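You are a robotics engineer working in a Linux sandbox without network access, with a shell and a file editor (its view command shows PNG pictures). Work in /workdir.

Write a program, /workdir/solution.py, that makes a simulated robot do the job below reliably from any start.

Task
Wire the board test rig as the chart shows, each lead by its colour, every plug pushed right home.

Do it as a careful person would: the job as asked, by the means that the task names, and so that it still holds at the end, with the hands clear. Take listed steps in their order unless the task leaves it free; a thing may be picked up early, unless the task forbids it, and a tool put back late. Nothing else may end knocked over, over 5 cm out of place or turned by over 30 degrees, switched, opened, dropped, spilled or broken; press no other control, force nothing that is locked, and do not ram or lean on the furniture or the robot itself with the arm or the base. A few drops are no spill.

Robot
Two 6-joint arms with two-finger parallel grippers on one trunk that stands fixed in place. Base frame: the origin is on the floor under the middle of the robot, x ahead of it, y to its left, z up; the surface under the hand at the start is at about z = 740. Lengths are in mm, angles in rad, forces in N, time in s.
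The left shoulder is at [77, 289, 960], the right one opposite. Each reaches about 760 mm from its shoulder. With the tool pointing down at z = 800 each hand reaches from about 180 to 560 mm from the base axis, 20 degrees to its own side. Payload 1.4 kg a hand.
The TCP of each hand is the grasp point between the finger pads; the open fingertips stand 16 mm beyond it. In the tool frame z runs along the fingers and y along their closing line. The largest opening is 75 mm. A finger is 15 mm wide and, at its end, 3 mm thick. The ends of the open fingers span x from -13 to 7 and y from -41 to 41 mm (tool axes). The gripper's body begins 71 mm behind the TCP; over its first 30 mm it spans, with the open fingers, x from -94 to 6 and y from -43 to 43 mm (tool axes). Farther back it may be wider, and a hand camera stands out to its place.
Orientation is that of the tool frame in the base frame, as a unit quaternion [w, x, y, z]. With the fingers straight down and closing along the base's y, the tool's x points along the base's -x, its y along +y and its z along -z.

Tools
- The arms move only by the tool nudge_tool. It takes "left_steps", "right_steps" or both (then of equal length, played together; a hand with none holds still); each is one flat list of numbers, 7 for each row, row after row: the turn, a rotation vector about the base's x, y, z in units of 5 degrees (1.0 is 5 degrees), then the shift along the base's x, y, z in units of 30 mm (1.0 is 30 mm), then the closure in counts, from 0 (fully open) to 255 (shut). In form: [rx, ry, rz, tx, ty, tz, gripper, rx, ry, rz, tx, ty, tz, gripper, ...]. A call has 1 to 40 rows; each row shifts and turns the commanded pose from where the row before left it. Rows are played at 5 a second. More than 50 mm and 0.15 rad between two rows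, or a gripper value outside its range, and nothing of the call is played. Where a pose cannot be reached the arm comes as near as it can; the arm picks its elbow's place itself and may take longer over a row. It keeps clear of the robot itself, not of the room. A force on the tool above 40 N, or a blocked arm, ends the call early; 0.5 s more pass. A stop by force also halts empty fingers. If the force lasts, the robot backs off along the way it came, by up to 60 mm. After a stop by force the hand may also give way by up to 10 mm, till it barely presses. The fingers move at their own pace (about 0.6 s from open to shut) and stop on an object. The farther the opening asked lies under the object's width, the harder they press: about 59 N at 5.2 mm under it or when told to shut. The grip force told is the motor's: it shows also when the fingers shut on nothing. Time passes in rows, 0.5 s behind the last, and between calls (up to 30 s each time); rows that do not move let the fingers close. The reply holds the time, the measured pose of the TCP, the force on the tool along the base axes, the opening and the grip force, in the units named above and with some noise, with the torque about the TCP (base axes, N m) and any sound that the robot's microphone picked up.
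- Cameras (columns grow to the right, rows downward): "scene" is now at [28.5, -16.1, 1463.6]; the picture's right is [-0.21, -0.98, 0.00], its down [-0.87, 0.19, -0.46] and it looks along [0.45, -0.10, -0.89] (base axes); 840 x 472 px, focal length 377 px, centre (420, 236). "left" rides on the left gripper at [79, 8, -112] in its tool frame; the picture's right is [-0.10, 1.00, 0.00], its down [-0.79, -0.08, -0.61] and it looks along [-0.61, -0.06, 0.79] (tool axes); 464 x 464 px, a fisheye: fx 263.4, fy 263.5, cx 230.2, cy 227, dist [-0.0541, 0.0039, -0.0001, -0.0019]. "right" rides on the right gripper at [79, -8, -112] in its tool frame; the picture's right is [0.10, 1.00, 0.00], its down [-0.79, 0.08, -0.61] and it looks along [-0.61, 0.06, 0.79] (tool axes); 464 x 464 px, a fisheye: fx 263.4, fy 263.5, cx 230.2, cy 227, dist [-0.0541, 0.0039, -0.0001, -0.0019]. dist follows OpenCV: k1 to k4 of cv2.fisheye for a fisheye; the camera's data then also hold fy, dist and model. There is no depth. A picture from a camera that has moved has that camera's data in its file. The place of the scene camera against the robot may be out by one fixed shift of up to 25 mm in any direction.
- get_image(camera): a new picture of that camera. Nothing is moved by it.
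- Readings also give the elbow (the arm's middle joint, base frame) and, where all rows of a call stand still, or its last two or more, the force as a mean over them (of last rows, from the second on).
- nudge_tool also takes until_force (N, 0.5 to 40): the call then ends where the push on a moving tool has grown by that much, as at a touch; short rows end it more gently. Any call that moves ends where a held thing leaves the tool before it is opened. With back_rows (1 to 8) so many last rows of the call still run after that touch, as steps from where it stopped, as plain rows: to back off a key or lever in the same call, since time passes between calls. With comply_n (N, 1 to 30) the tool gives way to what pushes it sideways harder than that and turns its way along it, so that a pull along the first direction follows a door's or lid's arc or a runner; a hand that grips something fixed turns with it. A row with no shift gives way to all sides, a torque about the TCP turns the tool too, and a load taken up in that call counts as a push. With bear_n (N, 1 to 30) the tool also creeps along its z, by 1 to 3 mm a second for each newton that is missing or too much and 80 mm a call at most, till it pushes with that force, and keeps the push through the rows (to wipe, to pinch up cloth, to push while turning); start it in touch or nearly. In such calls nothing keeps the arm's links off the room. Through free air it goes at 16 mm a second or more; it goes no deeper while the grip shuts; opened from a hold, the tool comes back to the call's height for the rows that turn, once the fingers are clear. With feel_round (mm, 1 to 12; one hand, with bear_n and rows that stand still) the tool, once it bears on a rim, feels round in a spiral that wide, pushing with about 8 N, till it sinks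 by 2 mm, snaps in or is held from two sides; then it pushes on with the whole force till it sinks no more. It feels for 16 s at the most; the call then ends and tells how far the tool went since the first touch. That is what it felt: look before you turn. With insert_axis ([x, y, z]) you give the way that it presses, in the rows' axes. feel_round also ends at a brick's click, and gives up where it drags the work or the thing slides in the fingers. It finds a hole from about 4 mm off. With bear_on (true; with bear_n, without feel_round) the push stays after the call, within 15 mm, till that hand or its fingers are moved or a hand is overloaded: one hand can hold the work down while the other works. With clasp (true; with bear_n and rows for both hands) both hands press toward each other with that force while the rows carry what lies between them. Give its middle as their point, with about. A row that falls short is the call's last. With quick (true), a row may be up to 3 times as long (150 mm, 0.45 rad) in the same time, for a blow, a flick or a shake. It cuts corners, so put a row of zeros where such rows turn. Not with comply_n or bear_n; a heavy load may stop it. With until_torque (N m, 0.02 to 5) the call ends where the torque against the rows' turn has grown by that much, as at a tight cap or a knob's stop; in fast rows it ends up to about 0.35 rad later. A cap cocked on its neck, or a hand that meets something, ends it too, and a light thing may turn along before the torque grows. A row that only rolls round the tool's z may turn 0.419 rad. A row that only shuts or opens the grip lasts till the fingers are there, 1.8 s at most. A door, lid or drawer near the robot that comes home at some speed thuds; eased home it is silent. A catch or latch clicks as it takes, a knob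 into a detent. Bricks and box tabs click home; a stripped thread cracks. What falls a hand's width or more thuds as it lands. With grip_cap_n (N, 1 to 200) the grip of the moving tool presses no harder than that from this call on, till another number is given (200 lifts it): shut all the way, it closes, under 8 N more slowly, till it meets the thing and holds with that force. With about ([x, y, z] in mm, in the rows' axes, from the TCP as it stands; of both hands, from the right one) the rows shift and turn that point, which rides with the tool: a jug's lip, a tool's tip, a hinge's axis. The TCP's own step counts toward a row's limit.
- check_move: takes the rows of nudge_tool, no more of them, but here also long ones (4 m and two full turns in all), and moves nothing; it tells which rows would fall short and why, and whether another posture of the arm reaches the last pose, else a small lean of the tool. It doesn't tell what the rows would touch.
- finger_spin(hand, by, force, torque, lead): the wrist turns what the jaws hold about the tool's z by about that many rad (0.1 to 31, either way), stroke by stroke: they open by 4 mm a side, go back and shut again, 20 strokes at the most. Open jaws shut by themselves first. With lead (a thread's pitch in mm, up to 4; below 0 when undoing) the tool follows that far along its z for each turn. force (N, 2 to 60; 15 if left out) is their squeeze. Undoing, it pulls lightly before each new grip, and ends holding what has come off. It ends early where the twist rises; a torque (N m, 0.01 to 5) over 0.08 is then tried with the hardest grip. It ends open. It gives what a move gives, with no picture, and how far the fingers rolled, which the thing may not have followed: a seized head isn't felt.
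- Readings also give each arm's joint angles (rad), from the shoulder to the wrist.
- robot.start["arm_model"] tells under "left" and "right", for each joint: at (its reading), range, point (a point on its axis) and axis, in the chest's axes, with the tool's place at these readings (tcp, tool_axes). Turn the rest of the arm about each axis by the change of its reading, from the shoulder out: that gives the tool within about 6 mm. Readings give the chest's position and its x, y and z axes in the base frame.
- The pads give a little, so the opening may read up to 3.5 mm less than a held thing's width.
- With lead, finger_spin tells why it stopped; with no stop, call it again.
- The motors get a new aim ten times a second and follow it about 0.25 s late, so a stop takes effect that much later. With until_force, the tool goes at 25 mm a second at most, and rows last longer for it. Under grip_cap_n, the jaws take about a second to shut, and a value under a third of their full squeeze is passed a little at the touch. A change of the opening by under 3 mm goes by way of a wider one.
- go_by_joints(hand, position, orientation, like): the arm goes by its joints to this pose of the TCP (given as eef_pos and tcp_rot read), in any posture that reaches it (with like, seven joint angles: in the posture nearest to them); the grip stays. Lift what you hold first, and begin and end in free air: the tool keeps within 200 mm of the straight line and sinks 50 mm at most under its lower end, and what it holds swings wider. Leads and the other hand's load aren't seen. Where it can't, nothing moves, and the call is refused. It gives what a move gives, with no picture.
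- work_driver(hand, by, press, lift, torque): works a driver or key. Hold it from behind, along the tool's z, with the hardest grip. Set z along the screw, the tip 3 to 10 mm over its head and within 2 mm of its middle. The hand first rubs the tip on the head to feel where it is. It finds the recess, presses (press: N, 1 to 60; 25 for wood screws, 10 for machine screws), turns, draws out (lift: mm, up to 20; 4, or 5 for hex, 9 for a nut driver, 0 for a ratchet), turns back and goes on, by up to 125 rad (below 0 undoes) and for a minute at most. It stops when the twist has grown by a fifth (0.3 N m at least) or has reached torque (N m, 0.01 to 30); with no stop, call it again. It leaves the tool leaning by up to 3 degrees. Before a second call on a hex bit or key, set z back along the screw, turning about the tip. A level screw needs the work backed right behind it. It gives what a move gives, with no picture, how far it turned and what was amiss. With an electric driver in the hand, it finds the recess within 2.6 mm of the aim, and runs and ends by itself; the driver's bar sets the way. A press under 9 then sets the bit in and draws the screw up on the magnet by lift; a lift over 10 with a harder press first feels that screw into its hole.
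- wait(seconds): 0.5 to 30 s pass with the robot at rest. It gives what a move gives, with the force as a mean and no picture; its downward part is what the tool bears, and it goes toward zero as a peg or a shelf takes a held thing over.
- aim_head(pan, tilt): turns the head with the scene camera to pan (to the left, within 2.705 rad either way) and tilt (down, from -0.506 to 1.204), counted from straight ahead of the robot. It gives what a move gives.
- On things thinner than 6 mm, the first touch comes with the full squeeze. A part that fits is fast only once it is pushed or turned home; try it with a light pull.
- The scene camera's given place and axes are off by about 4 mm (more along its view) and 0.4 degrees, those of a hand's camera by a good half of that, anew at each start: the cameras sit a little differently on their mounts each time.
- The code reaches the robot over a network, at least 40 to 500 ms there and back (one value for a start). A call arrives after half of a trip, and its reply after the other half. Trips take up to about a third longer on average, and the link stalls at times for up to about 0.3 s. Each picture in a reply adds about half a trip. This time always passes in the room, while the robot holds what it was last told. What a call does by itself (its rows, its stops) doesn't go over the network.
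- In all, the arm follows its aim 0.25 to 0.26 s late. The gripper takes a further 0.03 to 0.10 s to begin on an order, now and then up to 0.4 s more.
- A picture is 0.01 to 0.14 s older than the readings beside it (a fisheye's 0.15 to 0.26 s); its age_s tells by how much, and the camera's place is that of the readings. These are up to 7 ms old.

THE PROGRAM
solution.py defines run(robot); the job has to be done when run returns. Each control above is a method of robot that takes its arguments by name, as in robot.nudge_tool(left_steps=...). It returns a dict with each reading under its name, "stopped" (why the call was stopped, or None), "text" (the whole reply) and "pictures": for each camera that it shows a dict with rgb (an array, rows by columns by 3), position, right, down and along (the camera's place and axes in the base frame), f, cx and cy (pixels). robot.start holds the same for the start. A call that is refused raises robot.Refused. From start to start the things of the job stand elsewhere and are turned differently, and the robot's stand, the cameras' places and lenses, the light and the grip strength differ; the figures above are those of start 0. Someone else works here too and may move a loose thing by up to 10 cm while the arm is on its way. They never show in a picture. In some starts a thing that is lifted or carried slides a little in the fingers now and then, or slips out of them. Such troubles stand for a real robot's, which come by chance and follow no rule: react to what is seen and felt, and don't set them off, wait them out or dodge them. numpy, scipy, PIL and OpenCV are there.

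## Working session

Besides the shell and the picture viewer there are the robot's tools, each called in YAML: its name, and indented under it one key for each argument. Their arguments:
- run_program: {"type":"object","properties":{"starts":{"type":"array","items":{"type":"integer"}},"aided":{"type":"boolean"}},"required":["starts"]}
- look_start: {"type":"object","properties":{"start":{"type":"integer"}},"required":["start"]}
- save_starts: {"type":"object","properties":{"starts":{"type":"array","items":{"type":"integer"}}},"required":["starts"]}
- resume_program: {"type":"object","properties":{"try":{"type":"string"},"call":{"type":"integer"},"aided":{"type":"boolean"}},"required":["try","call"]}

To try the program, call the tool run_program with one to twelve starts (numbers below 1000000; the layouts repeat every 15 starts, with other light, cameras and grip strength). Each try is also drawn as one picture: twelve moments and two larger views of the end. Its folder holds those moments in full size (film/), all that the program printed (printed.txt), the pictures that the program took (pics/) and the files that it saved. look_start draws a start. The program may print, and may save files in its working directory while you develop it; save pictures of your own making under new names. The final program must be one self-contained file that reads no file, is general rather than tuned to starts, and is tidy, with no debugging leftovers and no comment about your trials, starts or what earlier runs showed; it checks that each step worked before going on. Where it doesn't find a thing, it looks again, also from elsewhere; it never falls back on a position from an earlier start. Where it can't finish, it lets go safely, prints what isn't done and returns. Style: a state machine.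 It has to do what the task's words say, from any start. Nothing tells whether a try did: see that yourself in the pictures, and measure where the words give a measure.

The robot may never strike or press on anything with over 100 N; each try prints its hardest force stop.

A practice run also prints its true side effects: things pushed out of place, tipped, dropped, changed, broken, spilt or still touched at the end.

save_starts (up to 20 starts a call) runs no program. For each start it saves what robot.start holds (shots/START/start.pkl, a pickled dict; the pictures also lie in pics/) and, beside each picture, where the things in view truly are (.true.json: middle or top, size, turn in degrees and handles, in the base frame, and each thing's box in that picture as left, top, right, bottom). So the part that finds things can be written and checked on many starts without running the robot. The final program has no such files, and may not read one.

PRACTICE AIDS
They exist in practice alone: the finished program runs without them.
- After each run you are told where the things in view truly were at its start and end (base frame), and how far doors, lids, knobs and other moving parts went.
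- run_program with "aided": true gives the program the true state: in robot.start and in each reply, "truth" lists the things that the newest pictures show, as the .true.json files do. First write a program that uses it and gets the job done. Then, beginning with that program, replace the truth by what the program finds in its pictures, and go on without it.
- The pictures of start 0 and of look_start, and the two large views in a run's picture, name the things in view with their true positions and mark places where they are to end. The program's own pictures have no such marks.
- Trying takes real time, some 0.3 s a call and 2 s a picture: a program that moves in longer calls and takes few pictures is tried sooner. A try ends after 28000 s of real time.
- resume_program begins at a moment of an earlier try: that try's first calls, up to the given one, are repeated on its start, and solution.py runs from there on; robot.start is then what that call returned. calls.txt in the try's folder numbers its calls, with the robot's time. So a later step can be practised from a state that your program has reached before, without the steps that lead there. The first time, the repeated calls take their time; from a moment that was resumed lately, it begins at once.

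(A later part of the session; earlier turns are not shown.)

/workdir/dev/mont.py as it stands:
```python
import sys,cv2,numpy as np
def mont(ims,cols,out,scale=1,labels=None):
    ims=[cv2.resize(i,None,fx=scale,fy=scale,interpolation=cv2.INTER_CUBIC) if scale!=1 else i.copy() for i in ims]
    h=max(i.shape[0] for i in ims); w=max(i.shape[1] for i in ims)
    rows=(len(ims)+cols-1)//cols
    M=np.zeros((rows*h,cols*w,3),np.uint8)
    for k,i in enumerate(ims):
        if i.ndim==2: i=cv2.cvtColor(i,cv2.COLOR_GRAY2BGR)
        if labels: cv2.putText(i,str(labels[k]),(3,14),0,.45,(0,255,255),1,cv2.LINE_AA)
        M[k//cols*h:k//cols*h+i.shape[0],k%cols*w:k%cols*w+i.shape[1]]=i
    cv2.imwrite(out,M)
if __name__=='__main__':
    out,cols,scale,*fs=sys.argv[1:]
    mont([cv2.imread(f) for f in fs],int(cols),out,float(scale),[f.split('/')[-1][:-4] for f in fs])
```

View /workdir/v/a.png

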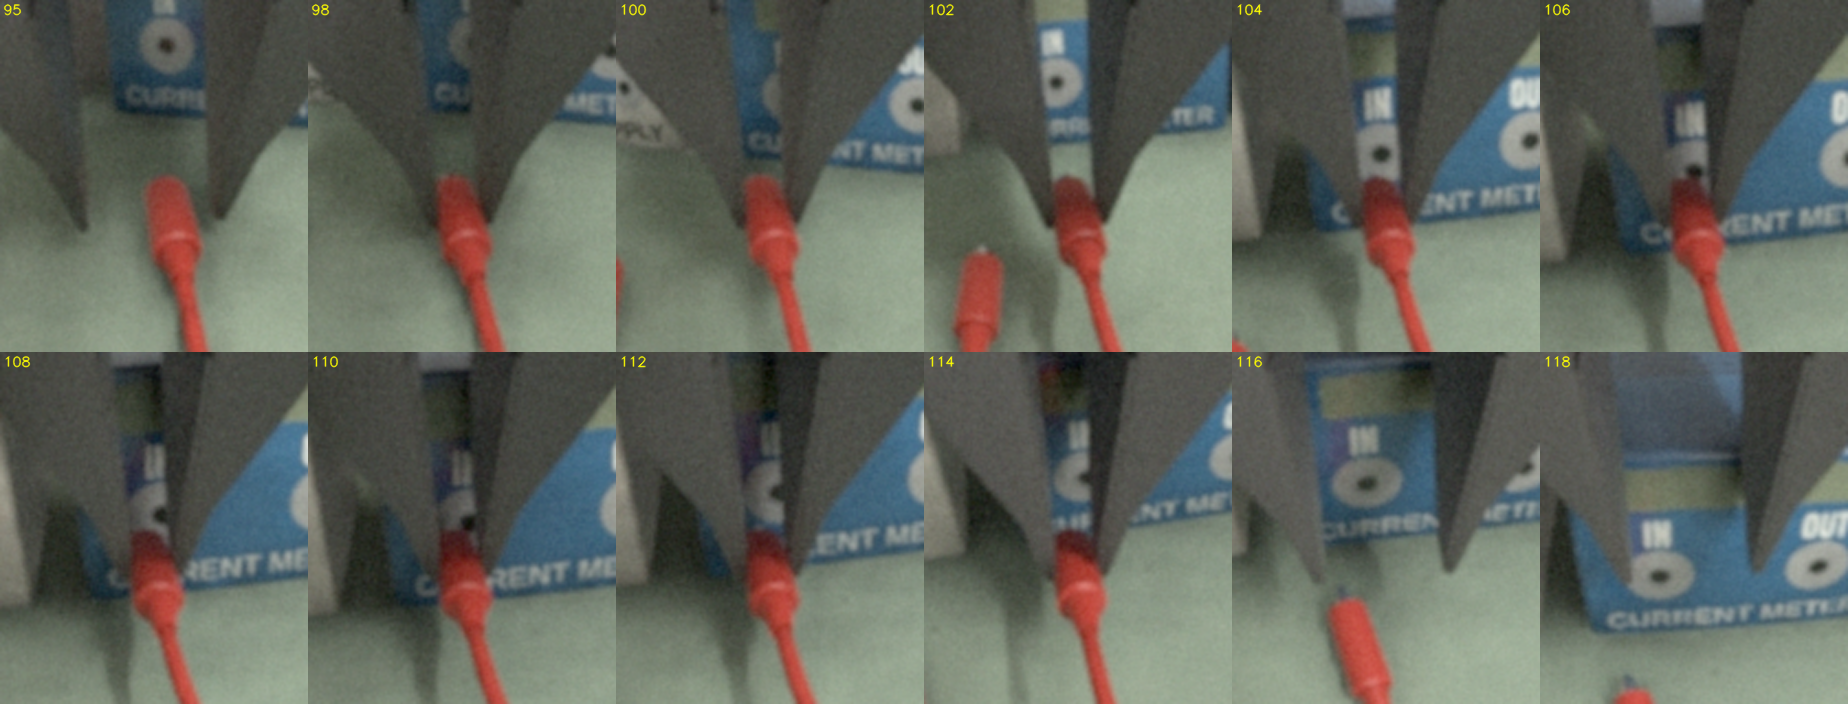

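```bash
cd /workdir && ls -la && ls src dev runs && wc -l src/*.py dev/*.py && cat src/a_head.py src/b_geom.py
```

```text
total 64
drwxr-xr-x  9 agent agent  4096 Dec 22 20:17 .
drwxr-xr-x 22 root  root   4096 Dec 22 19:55 ..
drwxr-xr-x  2 agent agent  4096 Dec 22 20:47 dev
drwxr-xr-x  2 agent agent  4096 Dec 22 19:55 pics
drwxr-xr-x 20 agent agent  4096 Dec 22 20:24 runs
drwxr-xr-x 17 agent agent  4096 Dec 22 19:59 shots
-rw-r--r--  1 agent agent 27427 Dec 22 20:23 solution.py
drwxr-xr-x  2 agent agent  4096 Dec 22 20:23 src
drwxr-xr-x  3 agent agent  4096 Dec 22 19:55 start0
drwxr-xr-x  2 agent agent  4096 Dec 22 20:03 v
dev:
ba1.pkl
ba1.py
ba2.pkl
ba2.py
base.py
cam.py
e1.py
harness.py
kin.py
lib.py
mont.py
sheet.py
t1.pkl
t1.py
t2.py
tex.pkl

runs:
002_start1
003_start0
004_start1
004_start10
004_start11
004_start12
004_start2
004_start3
004_start4
004_start5
004_start6
004_start7
004_start8
004_start9
005_start0
005_start15
006_start0
007_start0

src:
a_head.py
b_geom.py
c_rig.py
e_arm.py
   19 src/a_head.py
  115 src/b_geom.py
  165 src/c_rig.py
  188 src/e_arm.py
   51 dev/ba1.py
  120 dev/ba2.py
   33 dev/base.py
   29 dev/cam.py
   33 dev/e1.py
   38 dev/harness.py
   24 dev/kin.py
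   23 dev/lib.py
   14 dev/mont.py
    8 dev/sheet.py
   31 dev/t1.py
   15 dev/t2.py
  906 total
"""Wire the board test rig as its chart shows.

Everything is planned in the rig's frame: x into the front panels, y to the left along them,
z up from the bench, origin under the PHONE port.  Lengths are in mm, angles in rad.
The arms' readings are some degrees off, so each hand picture is registered to the panels,
and that gives the hand's true pose.
"""
import time
from collections import namedtuple

import cv2
import numpy as np
from scipy import ndimage
from scipy.spatial.transform import Rotation

BENCH_Z = 740.0
HANDS = ("left", "right")
X, Y, Z = np.eye(3)


# ---------------------------------------------------------------- poses and cameras

def turn(rotvec):
    return Rotation.from_rotvec(rotvec).as_matrix()


def unit(v):
    return v / (np.linalg.norm(v, axis=-1, keepdims=True) + 1e-12)


def wrap(angle):
    return (angle + np.pi) % (2 * np.pi) - np.pi


class Pose:
    """A rigid placement: the axes as the columns of R, the origin at p."""

    def __init__(self, R, p):
        self.R, self.p = np.asarray(R, float), np.asarray(p, float)

    def __matmul__(self, other):
        return Pose(self.R @ other.R, self.R @ other.p + self.p)

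    def __call__(self, points):
        return np.asarray(points, float) @ self.R.T + self.p

    def inv(self):
        return Pose(self.R.T, -self.R.T @ self.p)

    def moved(self, step):
        """Turned about its own origin by step[:3] and shifted by step[3:6], in the outer axes."""
        return Pose(turn(step[:3]) @ self.R, self.p + step[3:6])

    def shifted(self, shift):
        return Pose(self.R, self.p + shift)

    def step_to(self, other):
        return np.r_[Rotation.from_matrix(other.R @ self.R.T).as_rotvec(), other.p - self.p]


class View:
    """A picture with its lens and its camera's pose."""

    def __init__(self, picture):
        self.rgb = np.asarray(picture["rgb"])[..., :3].astype(np.float32)
        self.smooth = cv2.GaussianBlur(self.rgb, (0, 0), 0.7)
        self.focal = np.array([picture["f"], picture.get("fy", picture["f"])])
        self.centre = np.array([picture["cx"], picture["cy"]])
        self.fisheye = picture.get("dist") if picture.get("model") == "fisheye" else None
        axes = np.array([picture[k] for k in ("right", "down", "along")]).T
        self.told = Pose(Rotation.from_matrix(axes).as_matrix(), picture["position"])
        self.pose = self.told
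        self.size = np.array(self.rgb.shape[1::-1])
        self.hidden = np.zeros(self.rgb.shape[:2], bool)

    def bend(self, angle):
        k, a = self.fisheye, np.minimum(angle * angle, 1.7)
        return 1 + a * (k[0] + a * (k[1] + a * (k[2] + a * k[3])))

    def project(self, points, pose=None):
        pose = pose or self.pose
        q = (np.asarray(points, float) - pose.p) @ pose.R
        if self.fisheye is None:
            return self.centre + self.focal * q[..., :2] / np.maximum(q[..., 2:], 1e-3)
        r = np.hypot(q[..., 0], q[..., 1]) + 1e-9
        angle = np.arctan2(r, q[..., 2])
        return self.centre + self.focal * q[..., :2] * (angle * self.bend(angle) / r)[..., None]

    def sample(self, image, pixels, mode=cv2.INTER_LINEAR):
        pixels = np.clip(pixels, -1e4, 1e4).astype(np.float32)
        if pixels.ndim == 2:
            return self.sample(image, pixels[:, None], mode)[:, 0]
        return cv2.remap(image, pixels[..., 0], pixels[..., 1], mode, borderMode=cv2.BORDER_REPLICATE)

    def sees(self, pixels):
        inside = ((pixels > 3) & (pixels < self.size - 4)).all(-1)
        at = np.clip(pixels, 0, self.size - 1).astype(int)
        return inside & ~self.hidden[at[..., 1], at[..., 0]]

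    def cover(self, parts, margin, pose=None):
        """The pixels that the convex parts cover, widened by the margin."""
        pose = pose or self.pose
        mask = np.zeros(self.rgb.shape[:2], np.uint8)
        for part in parts:
            part = np.asarray(part, float)
            part = part[(part - pose.p) @ pose.R[:, 2] > 5]
            if len(part) > 2:
                outline = np.clip(self.project(part, pose), -5000, 5000).round().astype(np.int32)
                cv2.fillConvexPoly(mask, cv2.convexHull(outline), 1)
        return cv2.dilate(mask, disc(margin)) > 0


def disc(radius):
    return cv2.getStructuringElement(cv2.MORPH_ELLIPSE, (2 * radius + 1, 2 * radius + 1))


def tones(rgb):
    """Brightness, redness and blueness on a log scale, so that shade changes only the first."""
    log = np.log(np.asarray(rgb, np.float32) + 15)
    return np.stack([0.6 * log.mean(-1), log[..., 0] - log[..., 1], log[..., 2] - log[..., 1]], -1)


def search_best(score, spread, rounds=8, tries=120):
    """Cross-entropy search for the step, of about the given spread, that scores highest."""
    rng = np.random.default_rng(0)
    spread = np.asarray(spread, float)
    mean, width = np.zeros(len(spread)), np.ones(len(spread))
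    for _ in range(rounds):
        steps = mean + width * rng.standard_normal((tries, len(spread)))
        scores = np.array([score(s * spread) for s in steps]) - 0.004 * (steps ** 2).sum(1)
        best = steps[np.argsort(-scores)[:tries // 10]]
        mean, width = best.mean(0), 0.7 * best.std(0) + 0.3 * width
    return mean * spread
```

```bash
cd /workdir && cat src/c_rig.py src/e_arm.py
```

```text
# ---------------------------------------------------------------- the rig

Box = namedtuple("Box", "y width height depth colour")
Port = namedtuple("Port", "box y kind")

BOXES = {
    "supply": Box(271, 118.5, 82, 80, (175, 170, 155)),
    "meter": Box(143, 98.5, 72, 80, (25, 85, 135)),
    "programmer": Box(25, 98.5, 62, 80, (170, 55, 35)),
    "tester": Box(-138, 188.5, 62, 140, (42, 46, 43)),
    "speaker": Box(-292, 81, 82, 80, (95, 95, 92)),
}
PORTS = {
    "supply 12 V": Port("supply", 299, "barrel"),
    "supply 4 V": Port("supply", 243, "barrel"),
    "meter IN": Port("meter", 168, "barrel"),
    "meter OUT": Port("meter", 118, "barrel"),
    "programmer PC": Port("programmer", 50, "usb-a"),
    "programmer PHONE": Port("programmer", 0, "usb-a"),
    "tester POWER": Port("tester", -69, "barrel"),
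    "tester DATA": Port("tester", -115, "usb-c"),
    "tester MIC": Port("tester", -161, "jack"),
    "tester AUDIO": Port("tester", -207, "jack"),
    "speaker IN": Port("speaker", -292, "jack"),
}
DISPLAYS = {"supply": (86.3, 53.9, 77.9, (25, 30, 25)), "meter": (72, 53.9, 67.8, (100, 112, 75))}
PORT_Z, RING_RADIUS = 28.0, 10.5
RING_COLOUR, MAT_COLOUR = np.array([135., 135, 130]), np.array([90., 110, 80])


def box_corners(box):
    return np.array([(x, box.y + s * box.width / 2, z)
                     for x in (0, box.depth) for s in (-1, 1) for z in (0, box.height)])


def rig_edges():
    """Points on the rig's edges, with direction, outward side, colour step and spread in pixels."""
    rows = []

    def line(start, end, outward, inner, outer, spread):
        start, end = np.array(start, float), np.array(end, float)
        count = max(3, int(np.linalg.norm(end - start) / 6))
        for t in (np.arange(count) + 0.5) / count:
            rows.append([*(start + t * (end - start)), *unit(end - start), *outward, *(outer - inner), spread])

    for port in PORTS.values():
        for angle in np.radians(np.arange(45, 316, 15)):
            outward = np.sin(angle) * Y + np.cos(angle) * Z
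            rows.append([*(port.y * Y + PORT_Z * Z + RING_RADIUS * outward), *np.cross(X, outward), *outward,
                         *(BOXES[port.box].colour - RING_COLOUR), 0.25])
    for name, box in BOXES.items():
        colour, top = np.array(box.colour, float), box.height
        left, right = box.y + box.width / 2, box.y - box.width / 2
        line((0, left - 5, 0), (0, right + 5, 0), -Z, colour, MAT_COLOUR, 0.7)
        if name != "supply":
            line((0, left - 5, top), (0, right + 5, top), Z, colour, 1.25 * colour, 1.2)
        for y, outward in ((left, Y), (right, -Y)):
            line((0, y, 5), (0, y, top - 5), outward, colour, 0.45 * colour + 0.15 * MAT_COLOUR, 1.2)
        if name in DISPLAYS:
            width, low, high, screen = DISPLAYS[name]
            left, right, screen = box.y + width / 2, box.y - width / 2, np.array(screen, float)
            for z, outward in ((low, -Z), (high, Z)):
                line((0, left - 3, z), (0, right + 3, z), outward, screen, colour, 0.35)
            for y, outward in ((left, Y), (right, -Y)):
                line((0, y, low + 3), (0, y, high - 3), outward, screen, colour, 0.35)
    rows = np.array(rows)
    return rows[:, 0:3], rows[:, 3:6], rows[:, 6:9], rows[:, 9:12], rows[:, 12]


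def rig_patches():
    """Points on the panels, on the tops and on the mat before them, with the tones they should show."""
    points, colours = [], []
    for y in np.arange(-360, 360, 6.0):
        for x in (-9, -18, -27):
            points.append((x, y, 0))
            colours.append(MAT_COLOUR)
        for name, box in BOXES.items():
            if abs(y - box.y) > box.width / 2:
                continue
            width, low, high, screen = DISPLAYS.get(name, (0, 0, 0, None))
            for z in np.arange(2.5, box.height, 5):
                on_ring = any(np.hypot(y - p.y, z - PORT_Z) < RING_RADIUS for p in PORTS.values())
                on_screen = abs(y - box.y) < width / 2 and low < z < high
                points.append((0, y, z))
                colours.append(RING_COLOUR if on_ring else screen if on_screen else box.colour)
            for x in (8, 24, 40):
                points.append((x, y, box.height))
                colours.append(1.2 * np.array(box.colour))
    return np.array(points, float), tones(np.array(colours, float))


EDGES, PATCHES = rig_edges(), rig_patches()


def rig_likeness(view, pose, image):
    """Correlation between the rig's colours and the toned picture, seen from that pose."""
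    pixels = view.project(PATCHES[0], pose)
    seen = view.sees(pixels)
    if seen.sum() < 120:
        return 0.0
    at = pixels[seen].round().astype(int)
    found, wanted = image[at[:, 1], at[:, 0]], PATCHES[1][seen]
    found, wanted = found - found.mean(0), wanted - wanted.mean(0)
    return float((found * wanted).sum() / np.sqrt((found ** 2).sum() * (wanted ** 2).sum() + 1e-9))


def find_edges(view, pixels, normals, steps, reach):
    """Along each normal, the offset of the strongest change of colour in the sense of the step."""
    along = np.arange(-reach - 1, reach + 1.01, 0.5)
    lines = pixels[:, None] + along[:, None] * normals[:, None]
    aside = (normals[:, ::-1] * [-1, 1])[:, None]
    profile = sum(view.sample(view.smooth, lines + k * aside, cv2.INTER_CUBIC) for k in (-1, 0, 1)) / 3
    change = profile[:, 2:] - profile[:, :-2]
    match = np.einsum("nsc,nc->ns", change, unit(steps))
    row, k = np.arange(len(pixels)), match[:, 1:-1].argmax(1) + 1
    before, peak, after = match[row, k - 1], match[row, k], match[row, k + 1]
    found = (peak >= np.maximum(before, after)) & (peak > 2) & (peak > 0.6 * np.linalg.norm(change[row, k], axis=1))
    return along[1:-1][k] + 0.25 * (before - after) / np.minimum(before - 2 * peak + after, -1e-6), found


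def fit_rig_edges(view, guess, spread):
    """The camera pose at which the rig's edges lie on the picture's, its covariance, and the share that fits."""
    pose = view.pose
    prior = np.diag(1 / np.r_[spread, 0.3] ** 2)
    for reach in (7, 5, 3, 2, 2):
        seen = view.sees(view.project(EDGES[0], pose))
        if seen.sum() < 40:
            return pose, np.diag(spread ** 2), 0.0
        points, along, outward, steps, sigma = (column[seen] for column in EDGES)
        pixels = view.project(points, pose)
        normals = unit(view.project(points + 0.5 * along, pose) - pixels)[:, ::-1] * [1, -1]
        normals *= np.sign(((view.project(points + 0.5 * outward, pose) - pixels) * normals).sum(1))[:, None]
        offsets, found = find_edges(view, pixels, normals, steps, reach)
        slopes = [((view.project(points, pose.moved(1e-4 * e)) - pixels) * normals).sum(1) / 1e-4 for e in np.eye(6)]
        slopes = np.stack(slopes + [np.sign(steps.sum(1))], 1)  # the last unknown: bright sides bleed into dark ones
        step, sigma, so_far = np.zeros(7), sigma + 0.04 * reach, np.r_[guess.step_to(pose), 0]
        for k in range(12):
            misfit = (slopes @ step - offsets) / sigma
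            weights = found / (sigma * (1 + (misfit / max(1.7, 1.5 * reach * 0.8 ** k)) ** 2)) ** 2
            information = slopes.T @ (weights[:, None] * slopes) / 4 + prior
            step = np.linalg.solve(information, slopes.T @ (weights * offsets) / 4 - prior @ so_far)
        pose = pose.moved(step)
    sharp = sigma < 0.5
    share = (found & (np.abs(slopes @ step - offsets) < 0.7))[sharp].sum() / max(sharp.sum(), 40)
    return pose, np.linalg.inv(information)[:6, :6], share


def register(view, guess, spread):
    """Set the view's pose in the rig's frame from the panels.  Gives its covariance, or None if they aren't found."""
    spread = np.asarray(spread, float)
    image = cv2.GaussianBlur(tones(view.rgb), (0, 0), 1.5)
    for search in (spread[0] > 0.02, True):
        view.pose = guess
        if search:
            spread = np.maximum(spread, [0.025] * 3 + [4] * 3)
            view.pose = guess.moved(search_best(lambda s: rig_likeness(view, guess.moved(s), image), spread))
        pose, covariance, share = fit_rig_edges(view, guess, spread)
        view.share, view.likeness = share, rig_likeness(view, pose, image)
        if share > 0.5 and view.likeness > 0.5:
            view.pose = pose
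            return covariance
    view.pose = guess
    return None


# ---------------------------------------------------------------- the arms

REAL_JOINTS = [0, 1, 3, 4, 5, 6]
TOOL_DOWN = np.diag([-1.0, 1.0, -1.0])
FULL_OPENING = 75.0
PLAY = np.array([0.003, 0.007, 0.006, 0.005, 0.005, 0.006])  # how far each joint trails its command
Sighting = namedtuple("Sighting", "joints jacobian travel error covariance")


def heading(yaw, pitch=0.0, roll=0.0):
    """Axes whose x points along the yaw, raised by the pitch and rolled about itself."""
    return Rotation.from_euler("ZYX", [yaw, -pitch, roll]).as_matrix()


def gripper_parts(gap):
    """Convex parts, in the tool's frame, that hide what the gripper hides from its camera."""
    g = gap / 2
    finger = np.array([(10, g + 3, 14), (10, g, 14), (-5, g, 17), (-50, g, -50), (10, g + 22, -55),
                       (10, g + 22, -64), (10, g, -64), (-40, g + 22, -70)])
    body = [(10, y, z) for y in (-37, 0, 37) for z in (-61, -90)]
    wrist = [(10, y, z) for y in (-20, 20) for z in (-80, -135)]
    return [finger, finger * [1, -1, 1], np.array(body), np.array(wrist)]


class Chain:
    """An arm's kinematics in the base frame; twists are turn first, then shift."""

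    def __init__(self, model, chest):
        self.rest = np.array(model["at"])[REAL_JOINTS]
        self.limits = np.array(model["range"])[REAL_JOINTS]
        self.axes = unit(np.array(model["axis"])[REAL_JOINTS]) @ chest.R.T
        self.points = chest(np.array(model["point"])[REAL_JOINTS])
        self.tool = chest @ Pose(Rotation.from_matrix(np.array(model["tool_axes"]).T).as_matrix(), model["tcp"])

    def forward(self, joints):
        """The tool's pose and its Jacobian."""
        frame, axes, points = Pose(np.eye(3), np.zeros(3)), [], []
        for axis, point, R in zip(self.axes, self.points, turn(self.axes * (joints - self.rest)[:, None])):
            axes.append(frame.R @ axis)
            points.append(frame(point))
            frame = frame @ Pose(R, point - R @ point)
        pose, axes = frame @ self.tool, np.array(axes)
        return pose, np.vstack([axes.T, np.cross(axes, pose.p - np.array(points)).T])

    def inverse(self, pose, joints):
        """The joints that come nearest to the pose, and by how many mm they miss it."""
        scale = np.array([150, 150, 150, 1, 1, 1])
        for _ in range(60):
            at, jacobian = self.forward(joints)
            miss, jacobian = at.step_to(pose) * scale, jacobian * scale[:, None]
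            if np.abs(miss).max() < 0.002:
                break
            step = np.linalg.solve(jacobian.T @ jacobian + 50 * np.eye(6), jacobian.T @ miss)
            joints = np.clip(joints + step * min(1, 0.3 / np.abs(step).max()), *self.limits.T)
        return joints, np.linalg.norm(miss)


class Arm:
    """One arm: moves it, and learns from its camera how its true pose differs from its readings."""

    def __init__(self, robot, hand):
        self.robot, self.hand = robot, hand
        start = robot.start
        self.chain = Chain(start["arm_model"][hand], Pose(np.array(start["chest axes"]).T, start["chest position"]))
        self.rig = None  # the rig's pose in the base frame
        self.sightings = []
        self.travel = 0.0
        self.read = None
        self.note(start)
        self.command = self.read
        self.mount = self.read.inv() @ View(start["pictures"][hand]).told
        self.closure = 255 * (1 - min(self.gap / FULL_OPENING, 1))

    def note(self, reply):
        w, x, y, z = reply[self.hand + "_tcp_rot"]
        read = Pose(Rotation.from_quat([x, y, z, w]).as_matrix(), reply[self.hand + "_eef_pos"])
        self.travel += np.linalg.norm(read.p - (self.read or read).p)
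        self.read = read
        self.joints = self.chain.inverse(read, np.array(reply[self.hand + "_joint angles"])[REAL_JOINTS])[0]
        self.gap = reply[self.hand + "_finger_gap"]
        self.force = np.array(reply[self.hand + "_wrist_force"])
        self.reply = reply

    @staticmethod
    def kinship(a, b):
        """Covariance between the pose errors at two sightings: joint offsets, a shift, sag, and backlash."""
        offsets = np.radians([0.4, 1, 1, 2.5, 2.5, 2.5]) ** 2
        near = np.exp(-0.5 * np.sum((a.joints - b.joints) ** 2) / 0.5 ** 2)
        recent = np.exp(-abs(a.travel - b.travel) / 25)
        turn_part = 0.008 ** 2 + near * 0.008 ** 2 + recent * 0.004 ** 2
        shift_part = 10 ** 2 + near * 2 ** 2 + recent * 1.2 ** 2
        return (a.jacobian * offsets) @ b.jacobian.T + np.diag([turn_part] * 3 + [shift_part] * 3)

    def error_at(self, joints, ahead=0.0):
        """The expected step from the read to the true tool pose at these joints, and its spread."""
        here = Sighting(joints, self.chain.forward(joints)[1], self.travel + ahead, None, None)
        own = self.kinship(here, here)
        if not self.sightings:
            return np.zeros(6), np.sqrt(np.diag(own))
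        cross = np.hstack([self.kinship(here, s) for s in self.sightings])
        gain = cross @ self.inverse_kinship
        return gain @ np.concatenate([s.error for s in self.sightings]), np.sqrt(np.diag(own - gain @ cross.T))

    def learn(self, true, covariance):
        sighting = Sighting(self.joints, self.chain.forward(self.joints)[1], self.travel,
                            self.read.step_to(self.rig @ true), covariance)
        kept = [s for s in self.sightings if np.abs(s.joints - self.joints).max() > 0.05]
        self.sightings = kept[-24:] + [sighting]
        table = np.block([[self.kinship(a, b) + (a is b) * a.covariance for b in self.sightings]
                          for a in self.sightings])
        self.inverse_kinship = np.linalg.inv(table)

    @property
    def pose(self):
        """The tool's true pose in the rig's frame, as well as it is known."""
        return self.rig.inv() @ self.read.moved(self.error_at(self.joints)[0])

    def reading_for(self, pose):
        """What the arm would read with its tool truly at this pose of the rig's frame."""
        wanted = self.rig @ pose
        joints = self.chain.inverse(wanted, self.joints)[0]
        ahead = np.linalg.norm(self.pose.p - pose.p)
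        joints = self.chain.inverse(wanted.moved(-self.error_at(joints, ahead)[0]), joints)[0]
        return wanted.moved(-self.error_at(joints, ahead)[0])

    def look(self, hiding=()):
        """A picture from the hand, placed in the rig's frame; view.registered tells if the panels fixed it."""
        view = View(self.robot.get_image(camera=self.hand)["pictures"][self.hand])
        rows, columns = np.indices(view.hidden.shape)
        view.rim = np.hypot(columns - view.centre[0], rows - view.centre[1]) > 248
        view.gripper = view.cover(gripper_parts(self.gap), 7, self.mount)
        view.pose = guess = self.pose @ self.mount
        view.hidden = view.rim | view.gripper | view.cover(hiding, 3)
        spread = 1.5 * self.error_at(self.joints)[1] + np.r_[[0.004] * 3, [1.0] * 3]
        covariance = register(view, guess, spread)
        view.registered = covariance is not None
        if view.registered:
            tool = view.pose @ self.mount.inv()
            lever = np.eye(6)
            lever[3:, :3] = np.cross(np.eye(3), tool.p - view.pose.p).T
            lever = np.kron(np.eye(2), self.rig.R) @ lever
            self.learn(tool, lever @ covariance @ lever.T + np.diag([0.0003] * 3 + [0.03] * 3) ** 2)
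        view.hidden = view.rim | view.gripper
        view.tool = view.pose @ self.mount.inv()
        return view

    def play(self, commands, **options):
        """Send a row for each commanded pose.  Gives the reason if the call was stopped."""
        rows, before = [], self.command
        for command in commands:
            step = before.step_to(command)
            rows += [*np.degrees(step[:3]) / 5, *step[3:] / 30, self.closure]
            before = command
        reply = self.robot.nudge_tool(**{self.hand + "_steps": [float(v) for v in rows]}, **options)
        self.note(reply)
        self.command = self.read if reply["stopped"] else before
        return reply["stopped"]

    def path(self, goals, stride):
        """Commands that lead through the goals in rows of at most that stride."""
        commands, before = [], self.command
        for goal in goals:
            step = before.step_to(goal)
            count = int(max(np.linalg.norm(step[3:]) / stride, np.linalg.norm(step[:3]) / 0.11)) + 1
            commands += [before.moved(step * k / count) for k in range(1, count + 1)]
            before = goal
        return commands

    def run(self, goals, stride=25.0, **options):
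        commands = self.path(goals, stride)
        for first in range(0, len(commands), 40):
            stopped = self.play(commands[first:first + 40], **options)
            if stopped:
                return stopped
        return None

    def go(self, *poses, stride=25.0, **options):
        """Move the tool through true poses of the rig's frame."""
        return self.run([self.reading_for(pose) for pose in poses], stride, **options)

    def set_gap(self, gap):
        self.closure = float(np.clip(255 * (1 - gap / FULL_OPENING), 0, 255))

    def grip(self, gap):
        self.set_gap(gap)
        self.play([self.command])
```

```bash
cd /workdir && cat dev/harness.py dev/e1.py dev/lib.py dev/sheet.py dev/cam.py
```

```text
# ================================================================ development harness
import pickle as _pk, os as _os
np.set_printoptions(precision=2, suppress=True, linewidth=220)
class Rec:
    """Counts and records the calls."""
    class Refused(Exception): pass
    def __init__(s, robot, n=0):
        s._r=robot; s.start=robot.start; s.Refused=robot.Refused; s.n=n; s.t=0; s.calls=[]; s.truth=None
    def __getattr__(s,name):
        if name.startswith('_'): raise AttributeError(name)
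        def call(**kw):
            r=getattr(s._r,name)(**kw); s.n+=1; s.t=r.get('time_s',s.t); s.truth=r.get('truth',s.truth)
            s.calls.append((s.n,name,kw,{k:v for k,v in r.items() if k not in('pictures',)}))
            return r
        return call
    def __getstate__(s): return {}
_VIEWS=[]
_look=Arm.look
def _logged_look(self,*a,**k):
    v=_look(self,*a,**k); v.n=self.robot.n
    _VIEWS.append(dict(n=v.n,hand=self.hand,rgb=v.rgb.astype('u1'),R=v.pose.R,p=v.pose.p,told=(v.told.R,v.told.p),tool=(v.tool.R,v.tool.p),gap=self.gap,reg=v.registered,share=v.share,like=v.likeness,
        read=(self.read.R,self.read.p),cmd=(self.command.R,self.command.p),joints=self.joints,lens=(v.focal,v.centre,v.fisheye),tag=getattr(self,'tag',''),truth=self.robot.truth))
    return v
Arm.look=_logged_look
def _save(rec):
    _pk.dump(dict(views=_VIEWS,calls=rec.calls,start={k:v for k,v in rec.start.items() if k!='pictures'}),open('log.pkl','wb'))
def _state(a): return {k:(('P',v.R,v.p) if isinstance(v,Pose) else [tuple(s) for s in v] if k=='sightings' else v.__dict__|{'tool':(v.tool.R,v.tool.p)} if k=='chain' else v) for k,v in a.__dict__.items() if k not in('robot','reply')}
def _unstate(d,robot):
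    a=Arm.__new__(Arm); a.robot=robot
    for k,v in d.items():
        if isinstance(v,tuple) and v[0]=='P': v=Pose(v[1],v[2])
        if k=='sightings': v=[Sighting(*s) for s in v]
        if k=='chain': c=Chain.__new__(Chain); c.__dict__=dict(v); c.tool=Pose(*v['tool']); v=c
        setattr(a,k,v)
    return a
def ypr(R):
    e=Rotation.from_matrix(R@TOOL_DOWN).as_euler('ZYX',degrees=True); return e*[1,-1,1]
def run(robot):
    rec=Rec(robot)
    try:
        A={h:Arm(rec,h) for h in HANDS}
        for a in A.values(): a.rig=Pose(np.eye(3),[518.3,7.3,740])
        A['left'].run([Pose(TOOL_DOWN,[200,400,1000])])
        th=np.radians(28)
        for hand,c,yaw,front,r,py in [('right',(473,-311),-3,14,5.5,-292),('right',(460,-67),13,16,4.5,-115),('right',(338,2),-19,14,6,-69),('left',(437,149),24,14,6,168)]:
            a=A[hand]; yaw=np.radians(yaw)
            if hand=='left': A['right'].run([Pose(TOOL_DOWN,[200,-400,1000])])
            f=np.array([c[0]-518.3,c[1]-7.3,r])+heading(yaw)[:,0]*front
            G=Pose(heading(yaw,th)@TOOL_DOWN,f-18*heading(yaw)[:,0]+(18.5-r)*Z)
            a.set_gap(32)
            a.go(Pose(a.pose.R,a.pose.p*[1,1,0]+max(120,a.pose.p[2])*Z),G.shifted([-20,0,110]),G.shifted([-10,0,45])); v=a.look()
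            a.go(G.shifted(14*Z)); v=a.look(); print('hover',v.n,v.registered,a.pose.p-G.p,ypr(a.pose.R))
            s=a.go(G.shifted(-8*Z),stride=2.5,until_force=5); v=a.look(); print('touch',v.n,s,a.pose.p-G.p,ypr(a.pose.R),a.force); print(a.reply['text'][:300])
            a.play([a.command]*2); print('still',a.pose.p-G.p,a.force)
            a.grip(0); v=a.look(); print('grip',v.n,a.gap,a.pose.p-G.p,ypr(a.pose.R),a.force)
            hold=v.tool.inv()@Pose(heading(yaw),f)
            at=lambda x,z=0: Pose(np.eye(3),[x,py,28+z])@hold.inv()
            a.go(a.pose.shifted(25*Z),stride=10); v=a.look(); print('lift',v.n,a.gap)
            a.go(at(-90),stride=10); v=a.look(); print('far',v.n)
            a.go(at(-30),stride=10); v=a.look(); print('near',v.n,(a.pose@hold).p)
            a.go(at(-16),stride=3); v=a.look(); print('near',v.n,(a.pose@hold).p)
            _pk.dump((rec.n,{h:_state(b) for h,b in A.items()},(hold.R,hold.p)),open(f'ck{rec.n}.pkl','wb'))
            for k in range(2):
                e=(a.pose@hold).p-[-15+k,py,28]; a.run([a.command.shifted(-e)],3); v=a.look(); print('  servo',v.n,(a.pose@hold).p)
            s=a.run([a.command.shifted(22*X)],2,until_force=12); v=a.look(); print('push',v.n,s,(a.pose@hold).p,a.force)
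            s=a.run([a.command.shifted(0*X)]*2,2,bear_n=12,feel_round=4,insert_axis=[1,0,0]); v=a.look(); print('feel',v.n,s,(a.pose@hold).p,a.force); print([l for l in a.reply['text'].split('\n') if not l.startswith(('left','right','chest','head'))])
            a.command=a.read
            a.grip(30); v=a.look()
            a.go(a.pose.shifted([-25,0,40]),stride=10); v=a.look(); print('off',v.n)
    finally: _save(rec)
import glob,pickle,sys
src=''.join(open(f).read() for f in sorted(glob.glob('/workdir/src/*.py')))
exec(compile(src,'built','exec'),globals())
from mont import mont
np.set_printoptions(precision=2, suppress=True, linewidth=200)
def quat2R(q): return Rotation.from_quat([q[1],q[2],q[3],q[0]]).as_matrix()
def bgr(a,g=1): return (255*(np.clip(a,0,255)/255)**g).astype('u1')[...,::-1].copy()
def gparts(g):
    g=g/2
    parts=[np.array([(10,g+3,14),(10,g,14),(-5,g,17),(-50,g,-50),(10,g+22,-55),(10,g+22,-64),(10,g,-64),(-40,g+22,-70)])*[1,s,1] for s in (1,-1)]
    parts+=[np.array([(10,s*37,z) for s in (1,-1) for z in (-61,-90)]+[(10,0,-61)]),np.array([(10,s*20,z) for s in (1,-1) for z in (-80,-135)])]
    return parts
def load(run):
    L=pickle.load(open(f'/workdir/runs/{run}/log.pkl','rb')); out={}
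    for d in L['views']:
        f,c,k=d['lens']; R,p=d['told']
        v=View(dict(rgb=d['rgb'],f=f[0],fy=f[1],cx=c[0],cy=c[1],dist=k,model='fisheye' if k is not None else None,right=R[:,0],down=R[:,1],along=R[:,2],position=p))
        v.pose=Pose(d['R'],d['p']); v.d=d; v.n=d['n']; v.registered=d['reg']
        if k is not None:
            v.tool=Pose(*d['tool']); v.mount=v.tool.inv()@v.pose
            rows,columns=np.indices(v.hidden.shape); v.rim=np.hypot(columns-c[0],rows-c[1])>248; v.gripper=v.cover(gripper_parts(d['gap']),7,v.mount); v.hidden=v.rim|v.gripper
        out[v.n]=v
    return out,L
from lib import *
run=sys.argv[1]; mode=sys.argv[2]; V,L=load(run); ns=[int(a) for a in sys.argv[3:]] or list(V)
ims=[]
for n in ns:
    v=V[n]; im=bgr(v.rgb,.7)[::-1,::-1]
    if mode=='z': im=cv2.resize(im[170:330,165:305],None,fx=2.2,fy=2.2,interpolation=cv2.INTER_CUBIC)
    ims.append(im.copy())
mont(ims,4 if mode=='f' else 6,'/workdir/v/a.png',1,[f"{n} {V[n].d['tag']}" for n in ns])
import numpy as np, cv2, pickle
from scipy.spatial.transform import Rotation as Rot
np.set_printoptions(precision=2, suppress=True, linewidth=200)
class Cam:
    def __init__(s,p,R=None,t=None):
        s.p=p; s.f=np.array([p['f'],p.get('fy',p['f'])]); s.c=np.array([p['cx'],p['cy']]); s.k=p.get('dist')
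        s.R=np.array([p['right'],p['down'],p['along']],float).T if R is None else R
        s.t=np.array(p['position'],float) if t is None else t
        u,_,vt=np.linalg.svd(s.R); s.R=u@vt
    def moved(s,d):
        return Cam(s.p,Rot.from_rotvec(d[:3]).as_matrix()@s.R,s.t+d[3:6])
    def proj(s,P):
        q=(np.asarray(P,float)-s.t)@s.R
        if s.k is None: return s.c+s.f*q[...,:2]/q[...,2:]
        r=np.hypot(q[...,0],q[...,1])+1e-9; th=np.arctan2(r,q[...,2]); t2=np.minimum(th*th,1.7); k=s.k
        td=th*(1+t2*(k[0]+t2*(k[1]+t2*(k[2]+t2*k[3]))))
        return s.c+s.f*q[...,:2]*(td/r)[...,None]
    def ray(s,uv):
        m=(np.asarray(uv,float)-s.c)/s.f
        if s.k is None: d=np.concatenate([m,np.ones_like(m[...,:1])],-1); d/=np.linalg.norm(d,axis=-1,keepdims=True); return d@s.R.T
        td=np.hypot(m[...,0],m[...,1])+1e-9; th=td.copy(); k=s.k
        for _ in range(8):
            t2=th*th; th=td/(1+t2*(k[0]+t2*(k[1]+t2*(k[2]+t2*k[3]))))
        d=np.concatenate([m*(np.sin(th)/td)[...,None],np.cos(th)[...,None]],-1)
        return d@s.R.T
    def hit(s,uv,axis,val):
        d=s.ray(uv); return s.t+d*((val-s.t[axis])/d[...,axis])[...,None]
    def warp(s,P,im=None,interp=cv2.INTER_CUBIC):
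        uv=s.proj(P).astype('f4'); return cv2.remap(s.p['rgb'] if im is None else im,uv[...,0],uv[...,1],interp)
```

```bash
cd /workdir && cat runs/007_start0/printed.txt | cut -c1-400; ls runs/007_start0 runs/007_start0/film; cat dev/mont.py; cat start0/pics/000_scene.true.json 2>/dev/null | head -50; ls shots/0 shots/0/pics
```

```text
hover 5 False [-2.24 -1.68 14.98] [-2.73 27.94 -0.25]
touch 7 stopped in row 2 (right hand): the force on the tool changed by as much as was asked; the commanded pose now lies on the row's line, as far along as the tool got [-3.64 -1.89 12.  ] [-2.69 27.36 -0.37] [ 0.3  0.  -0.2]
time_s: 9.9
left_eef_pos: [200.3, 401.6, 1000.2]
left_tcp_rot: [-0.002, 0.002, 1.0, 0.007]
left_wrist_force: [0.5, -1.5, 0.0]
left_wrist_torque: [0.0, 0.0, 0.0]
left_finger_gap: 75.1
left_grip_force: 0.0
left_joint angles: [-0.494, -0.236, 0.0, 1.953, 1.421, 1.585, -0.497]
left_elbow: [23.1, 279.9, 
still [-3.65 -1.89 12.  ] [-0.8  0.9 -0.8]
grip 10 0.0 [-2.44 -1.59 11.97] [-2.76 27.61 -0.12] [ 1.3 -0.4 -0.5]
lift 12 0.0
far 14
near 16 [ -27.44 -290.54   31.69]
near 18 [ -12.86 -289.82   31.86]
  servo 20 [ -13.81 -290.01   29.5 ]
  servo 22 [ -13.98 -291.37   28.72]
push 24 stopped in row 11 (right hand): the force on the tool changed by as much as was asked; the commanded pose now lies on the row's line, as far along as the tool got [ -12.58 -291.89   27.02] [ 0.8 -0.4 -0.2]
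feel 26 None [ -25.   -292.76   34.35] [-12.4  -3.8   2.6]
['time_s: 41.0', 'the right tool went since the first touch: [-5.6, 1.5, 9.2]']
off 30
hover 34 True [69.69 28.56 65.64] [11.8  44.8   6.24]
touch 36 stopped in row 2 (right hand): the force on the tool changed by as much as was asked; the commanded pose now lies on the row's line, as far along as the tool got [69.41 28.28 65.7 ] [11.73 44.76  6.47] [-1.9 -0.7 -0.6]
time_s: 50.7
left_eef_pos: [200.2, 401.7, 1000.2]
left_tcp_rot: [-0.002, 0.001, 1.0, 0.006]
left_wrist_force: [-0.4, -0.4, -0.5]
left_wrist_torque: [0.01, 0.0, 0.03]
left_finger_gap: 75.1
left_grip_force: 0.1
left_joint angles: [-0.496, -0.236, 0.0, 1.953, 1.421, 1.583, -0.497]
left_elbow: [23.9, 27
still [70.39 29.05 67.27] [-1.9 -1.9  0.9]
grip 39 0.0 [71.09 29.1  67.84] [11.74 44.68  6.45] [-0.7  0.   0.2]
lift 41 0.0
far 43
near 45 [ -29.02 -114.02   28.72]
near 47 [ -14.49 -113.81   28.08]
  servo 49 [ -14.3  -114.25   28.11]
  servo 51 [ -13.76 -115.61   28.12]
push 53 None [   6.24 -114.85   28.94] [-8.7 -1.5  0.5]
feel 55 None [  87.24 -115.03   32.38] [-3.2 -0.7  0.3]
['time_s: 78.2', 'stops so far: 1, the hardest at 40 N']
off 59
hover 63 True [ 0.16 -0.18 13.  ] [-19.16  28.18   0.19]
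touch 65 stopped in row 3 (right hand): the force on the tool changed by as much as was asked; the commanded pose now lies on the row's line, as far along as the tool got [ 0.18 -1.    9.47] [-19.06  28.05  -0.  ] [ 0.4  1.  -0.9]
time_s: 88.6
left_eef_pos: [200.1, 401.9, 1000.2]
left_tcp_rot: [-0.002, 0.001, 1.0, 0.006]
left_wrist_force: [0.7, -0.8, 0.7]
left_wrist_torque: [0.02, 0.0, -0.01]
left_finger_gap: 75.1
left_grip_force: 0.1
left_joint angles: [-0.496, -0.236, 0.0, 1.953, 1.421, 1.583, -0.497]
left_elbow: [23.9, 279
still [-0.36 -2.48  8.88] [-0.4 -0.1 -0.4]
grip 68 0.0 [ 3.44  1.46 15.7 ] [-19.06  28.33   0.59] [0.6 0.1 0.7]
lift 70 0.0
far 72
near 74 [-30.17 -69.52  30.74]
near 76 [-16.81 -69.94  30.01]
  servo 78 [-15.   -69.46  28.72]
  servo 80 [-13.34 -68.51  28.51]
push 82 None [ -7.19 -68.43  28.48] [-10.4  -3.6   3.3]
feel 84 None [-17.38 -71.22  32.51] [-21.5  -2.    8.3]
['time_s: 121.7', 'the right tool went since the first touch: [-2.2, -1.5, 5.7]', 'stops so far: 1, the hardest at 40 N']
off 88
hover 93 True [ 2.75  4.91 14.83] [24.6  27.79  0.72]
touch 95 stopped in row 7 (left hand): the force on the tool changed by as much as was asked; the commanded pose now lies on the row's line, as far along as the tool got [2.87 4.54 2.27] [24.31 27.54  0.81] [ 1.3 -0.4 -0.8]
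time_s: 137.5
left_eef_pos: [430.7, 140.9, 768.6]
left_tcp_rot: [0.249, -0.197, 0.947, 0.041]
left_wrist_force: [1.3, -0.4, -0.8]
left_wrist_torque: [-0.04, -0.02, -0.02]
left_finger_gap: 31.4
left_grip_force: 0.0
left_joint angles: [0.483, 0.586, 0.0, 1.993, 0.209, 1.948, 0.826]
left_elbow: [206.9,
still [2.56 4.54 2.19] [ 0.9 -0.9 -0.6]
grip 98 10.4 [2.01 4.77 2.1 ] [24.11 27.4   1.12] [-0.2 -0.4  0. ]
lift 100 10.0
far 102
near 104 [-31.91 165.67  31.32]
near 106 [-17.7  165.99  30.84]
  servo 108 [-15.8  168.51  27.18]
  servo 110 [-12.65 168.12  27.91]
push 112 stopped in row 12 (left hand): the force on the tool changed by as much as was asked; the commanded pose now lies on the row's line, as far along as the tool got [-17.95 169.65  22.09] [-1.   0.3 -0.1]
feel 114 None [-27.56 171.21  29.72] [-9.9 -0.9 11. ]
['time_s: 167.0', 'the left tool went since the first touch: [-6.3, 0.8, 8.9]', 'stops so far: 1, the hardest at 40 N']
off 118
runs/007_start0:
calls.txt
ck106.pkl
ck18.pkl
ck47.pkl
ck76.pkl
film
film.png
log.pkl
pics
printed.txt
solution.py

runs/007_start0/film:
00_0s.png
01_12s.png
02_25s.png
03_41s.png
04_54s.png
05_65s.png
06_86s.png
07_98s.png
08_122s.png
09_130s.png
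10_147s.png
11_170s.png
import sys,cv2,numpy as np
def mont(ims,cols,out,scale=1,labels=None):
    ims=[cv2.resize(i,None,fx=scale,fy=scale,interpolation=cv2.INTER_CUBIC) if scale!=1 else i.copy() for i in ims]
    h=max(i.shape[0] for i in ims); w=max(i.shape[1] for i in ims)
    rows=(len(ims)+cols-1)//cols
    M=np.zeros((rows*h,cols*w,3),np.uint8)
    for k,i in enumerate(ims):
        if i.ndim==2: i=cv2.cvtColor(i,cv2.COLOR_GRAY2BGR)
        if labels: cv2.putText(i,str(labels[k]),(3,14),0,.45,(0,255,255),1,cv2.LINE_AA)
        M[k//cols*h:k//cols*h+i.shape[0],k%cols*w:k%cols*w+i.shape[1]]=i
    cv2.imwrite(out,M)
if __name__=='__main__':
    out,cols,scale,*fs=sys.argv[1:]
    mont([cv2.imread(f) for f in fs],int(cols),out,float(scale),[f.split('/')[-1][:-4] for f in fs])
shots/0:
pics
start.pkl

shots/0/pics:
000_left.json
000_left.png
000_left.true.json
000_right.json
000_right.png
000_right.true.json
000_scene.json
000_scene.png
000_scene.true.json
```

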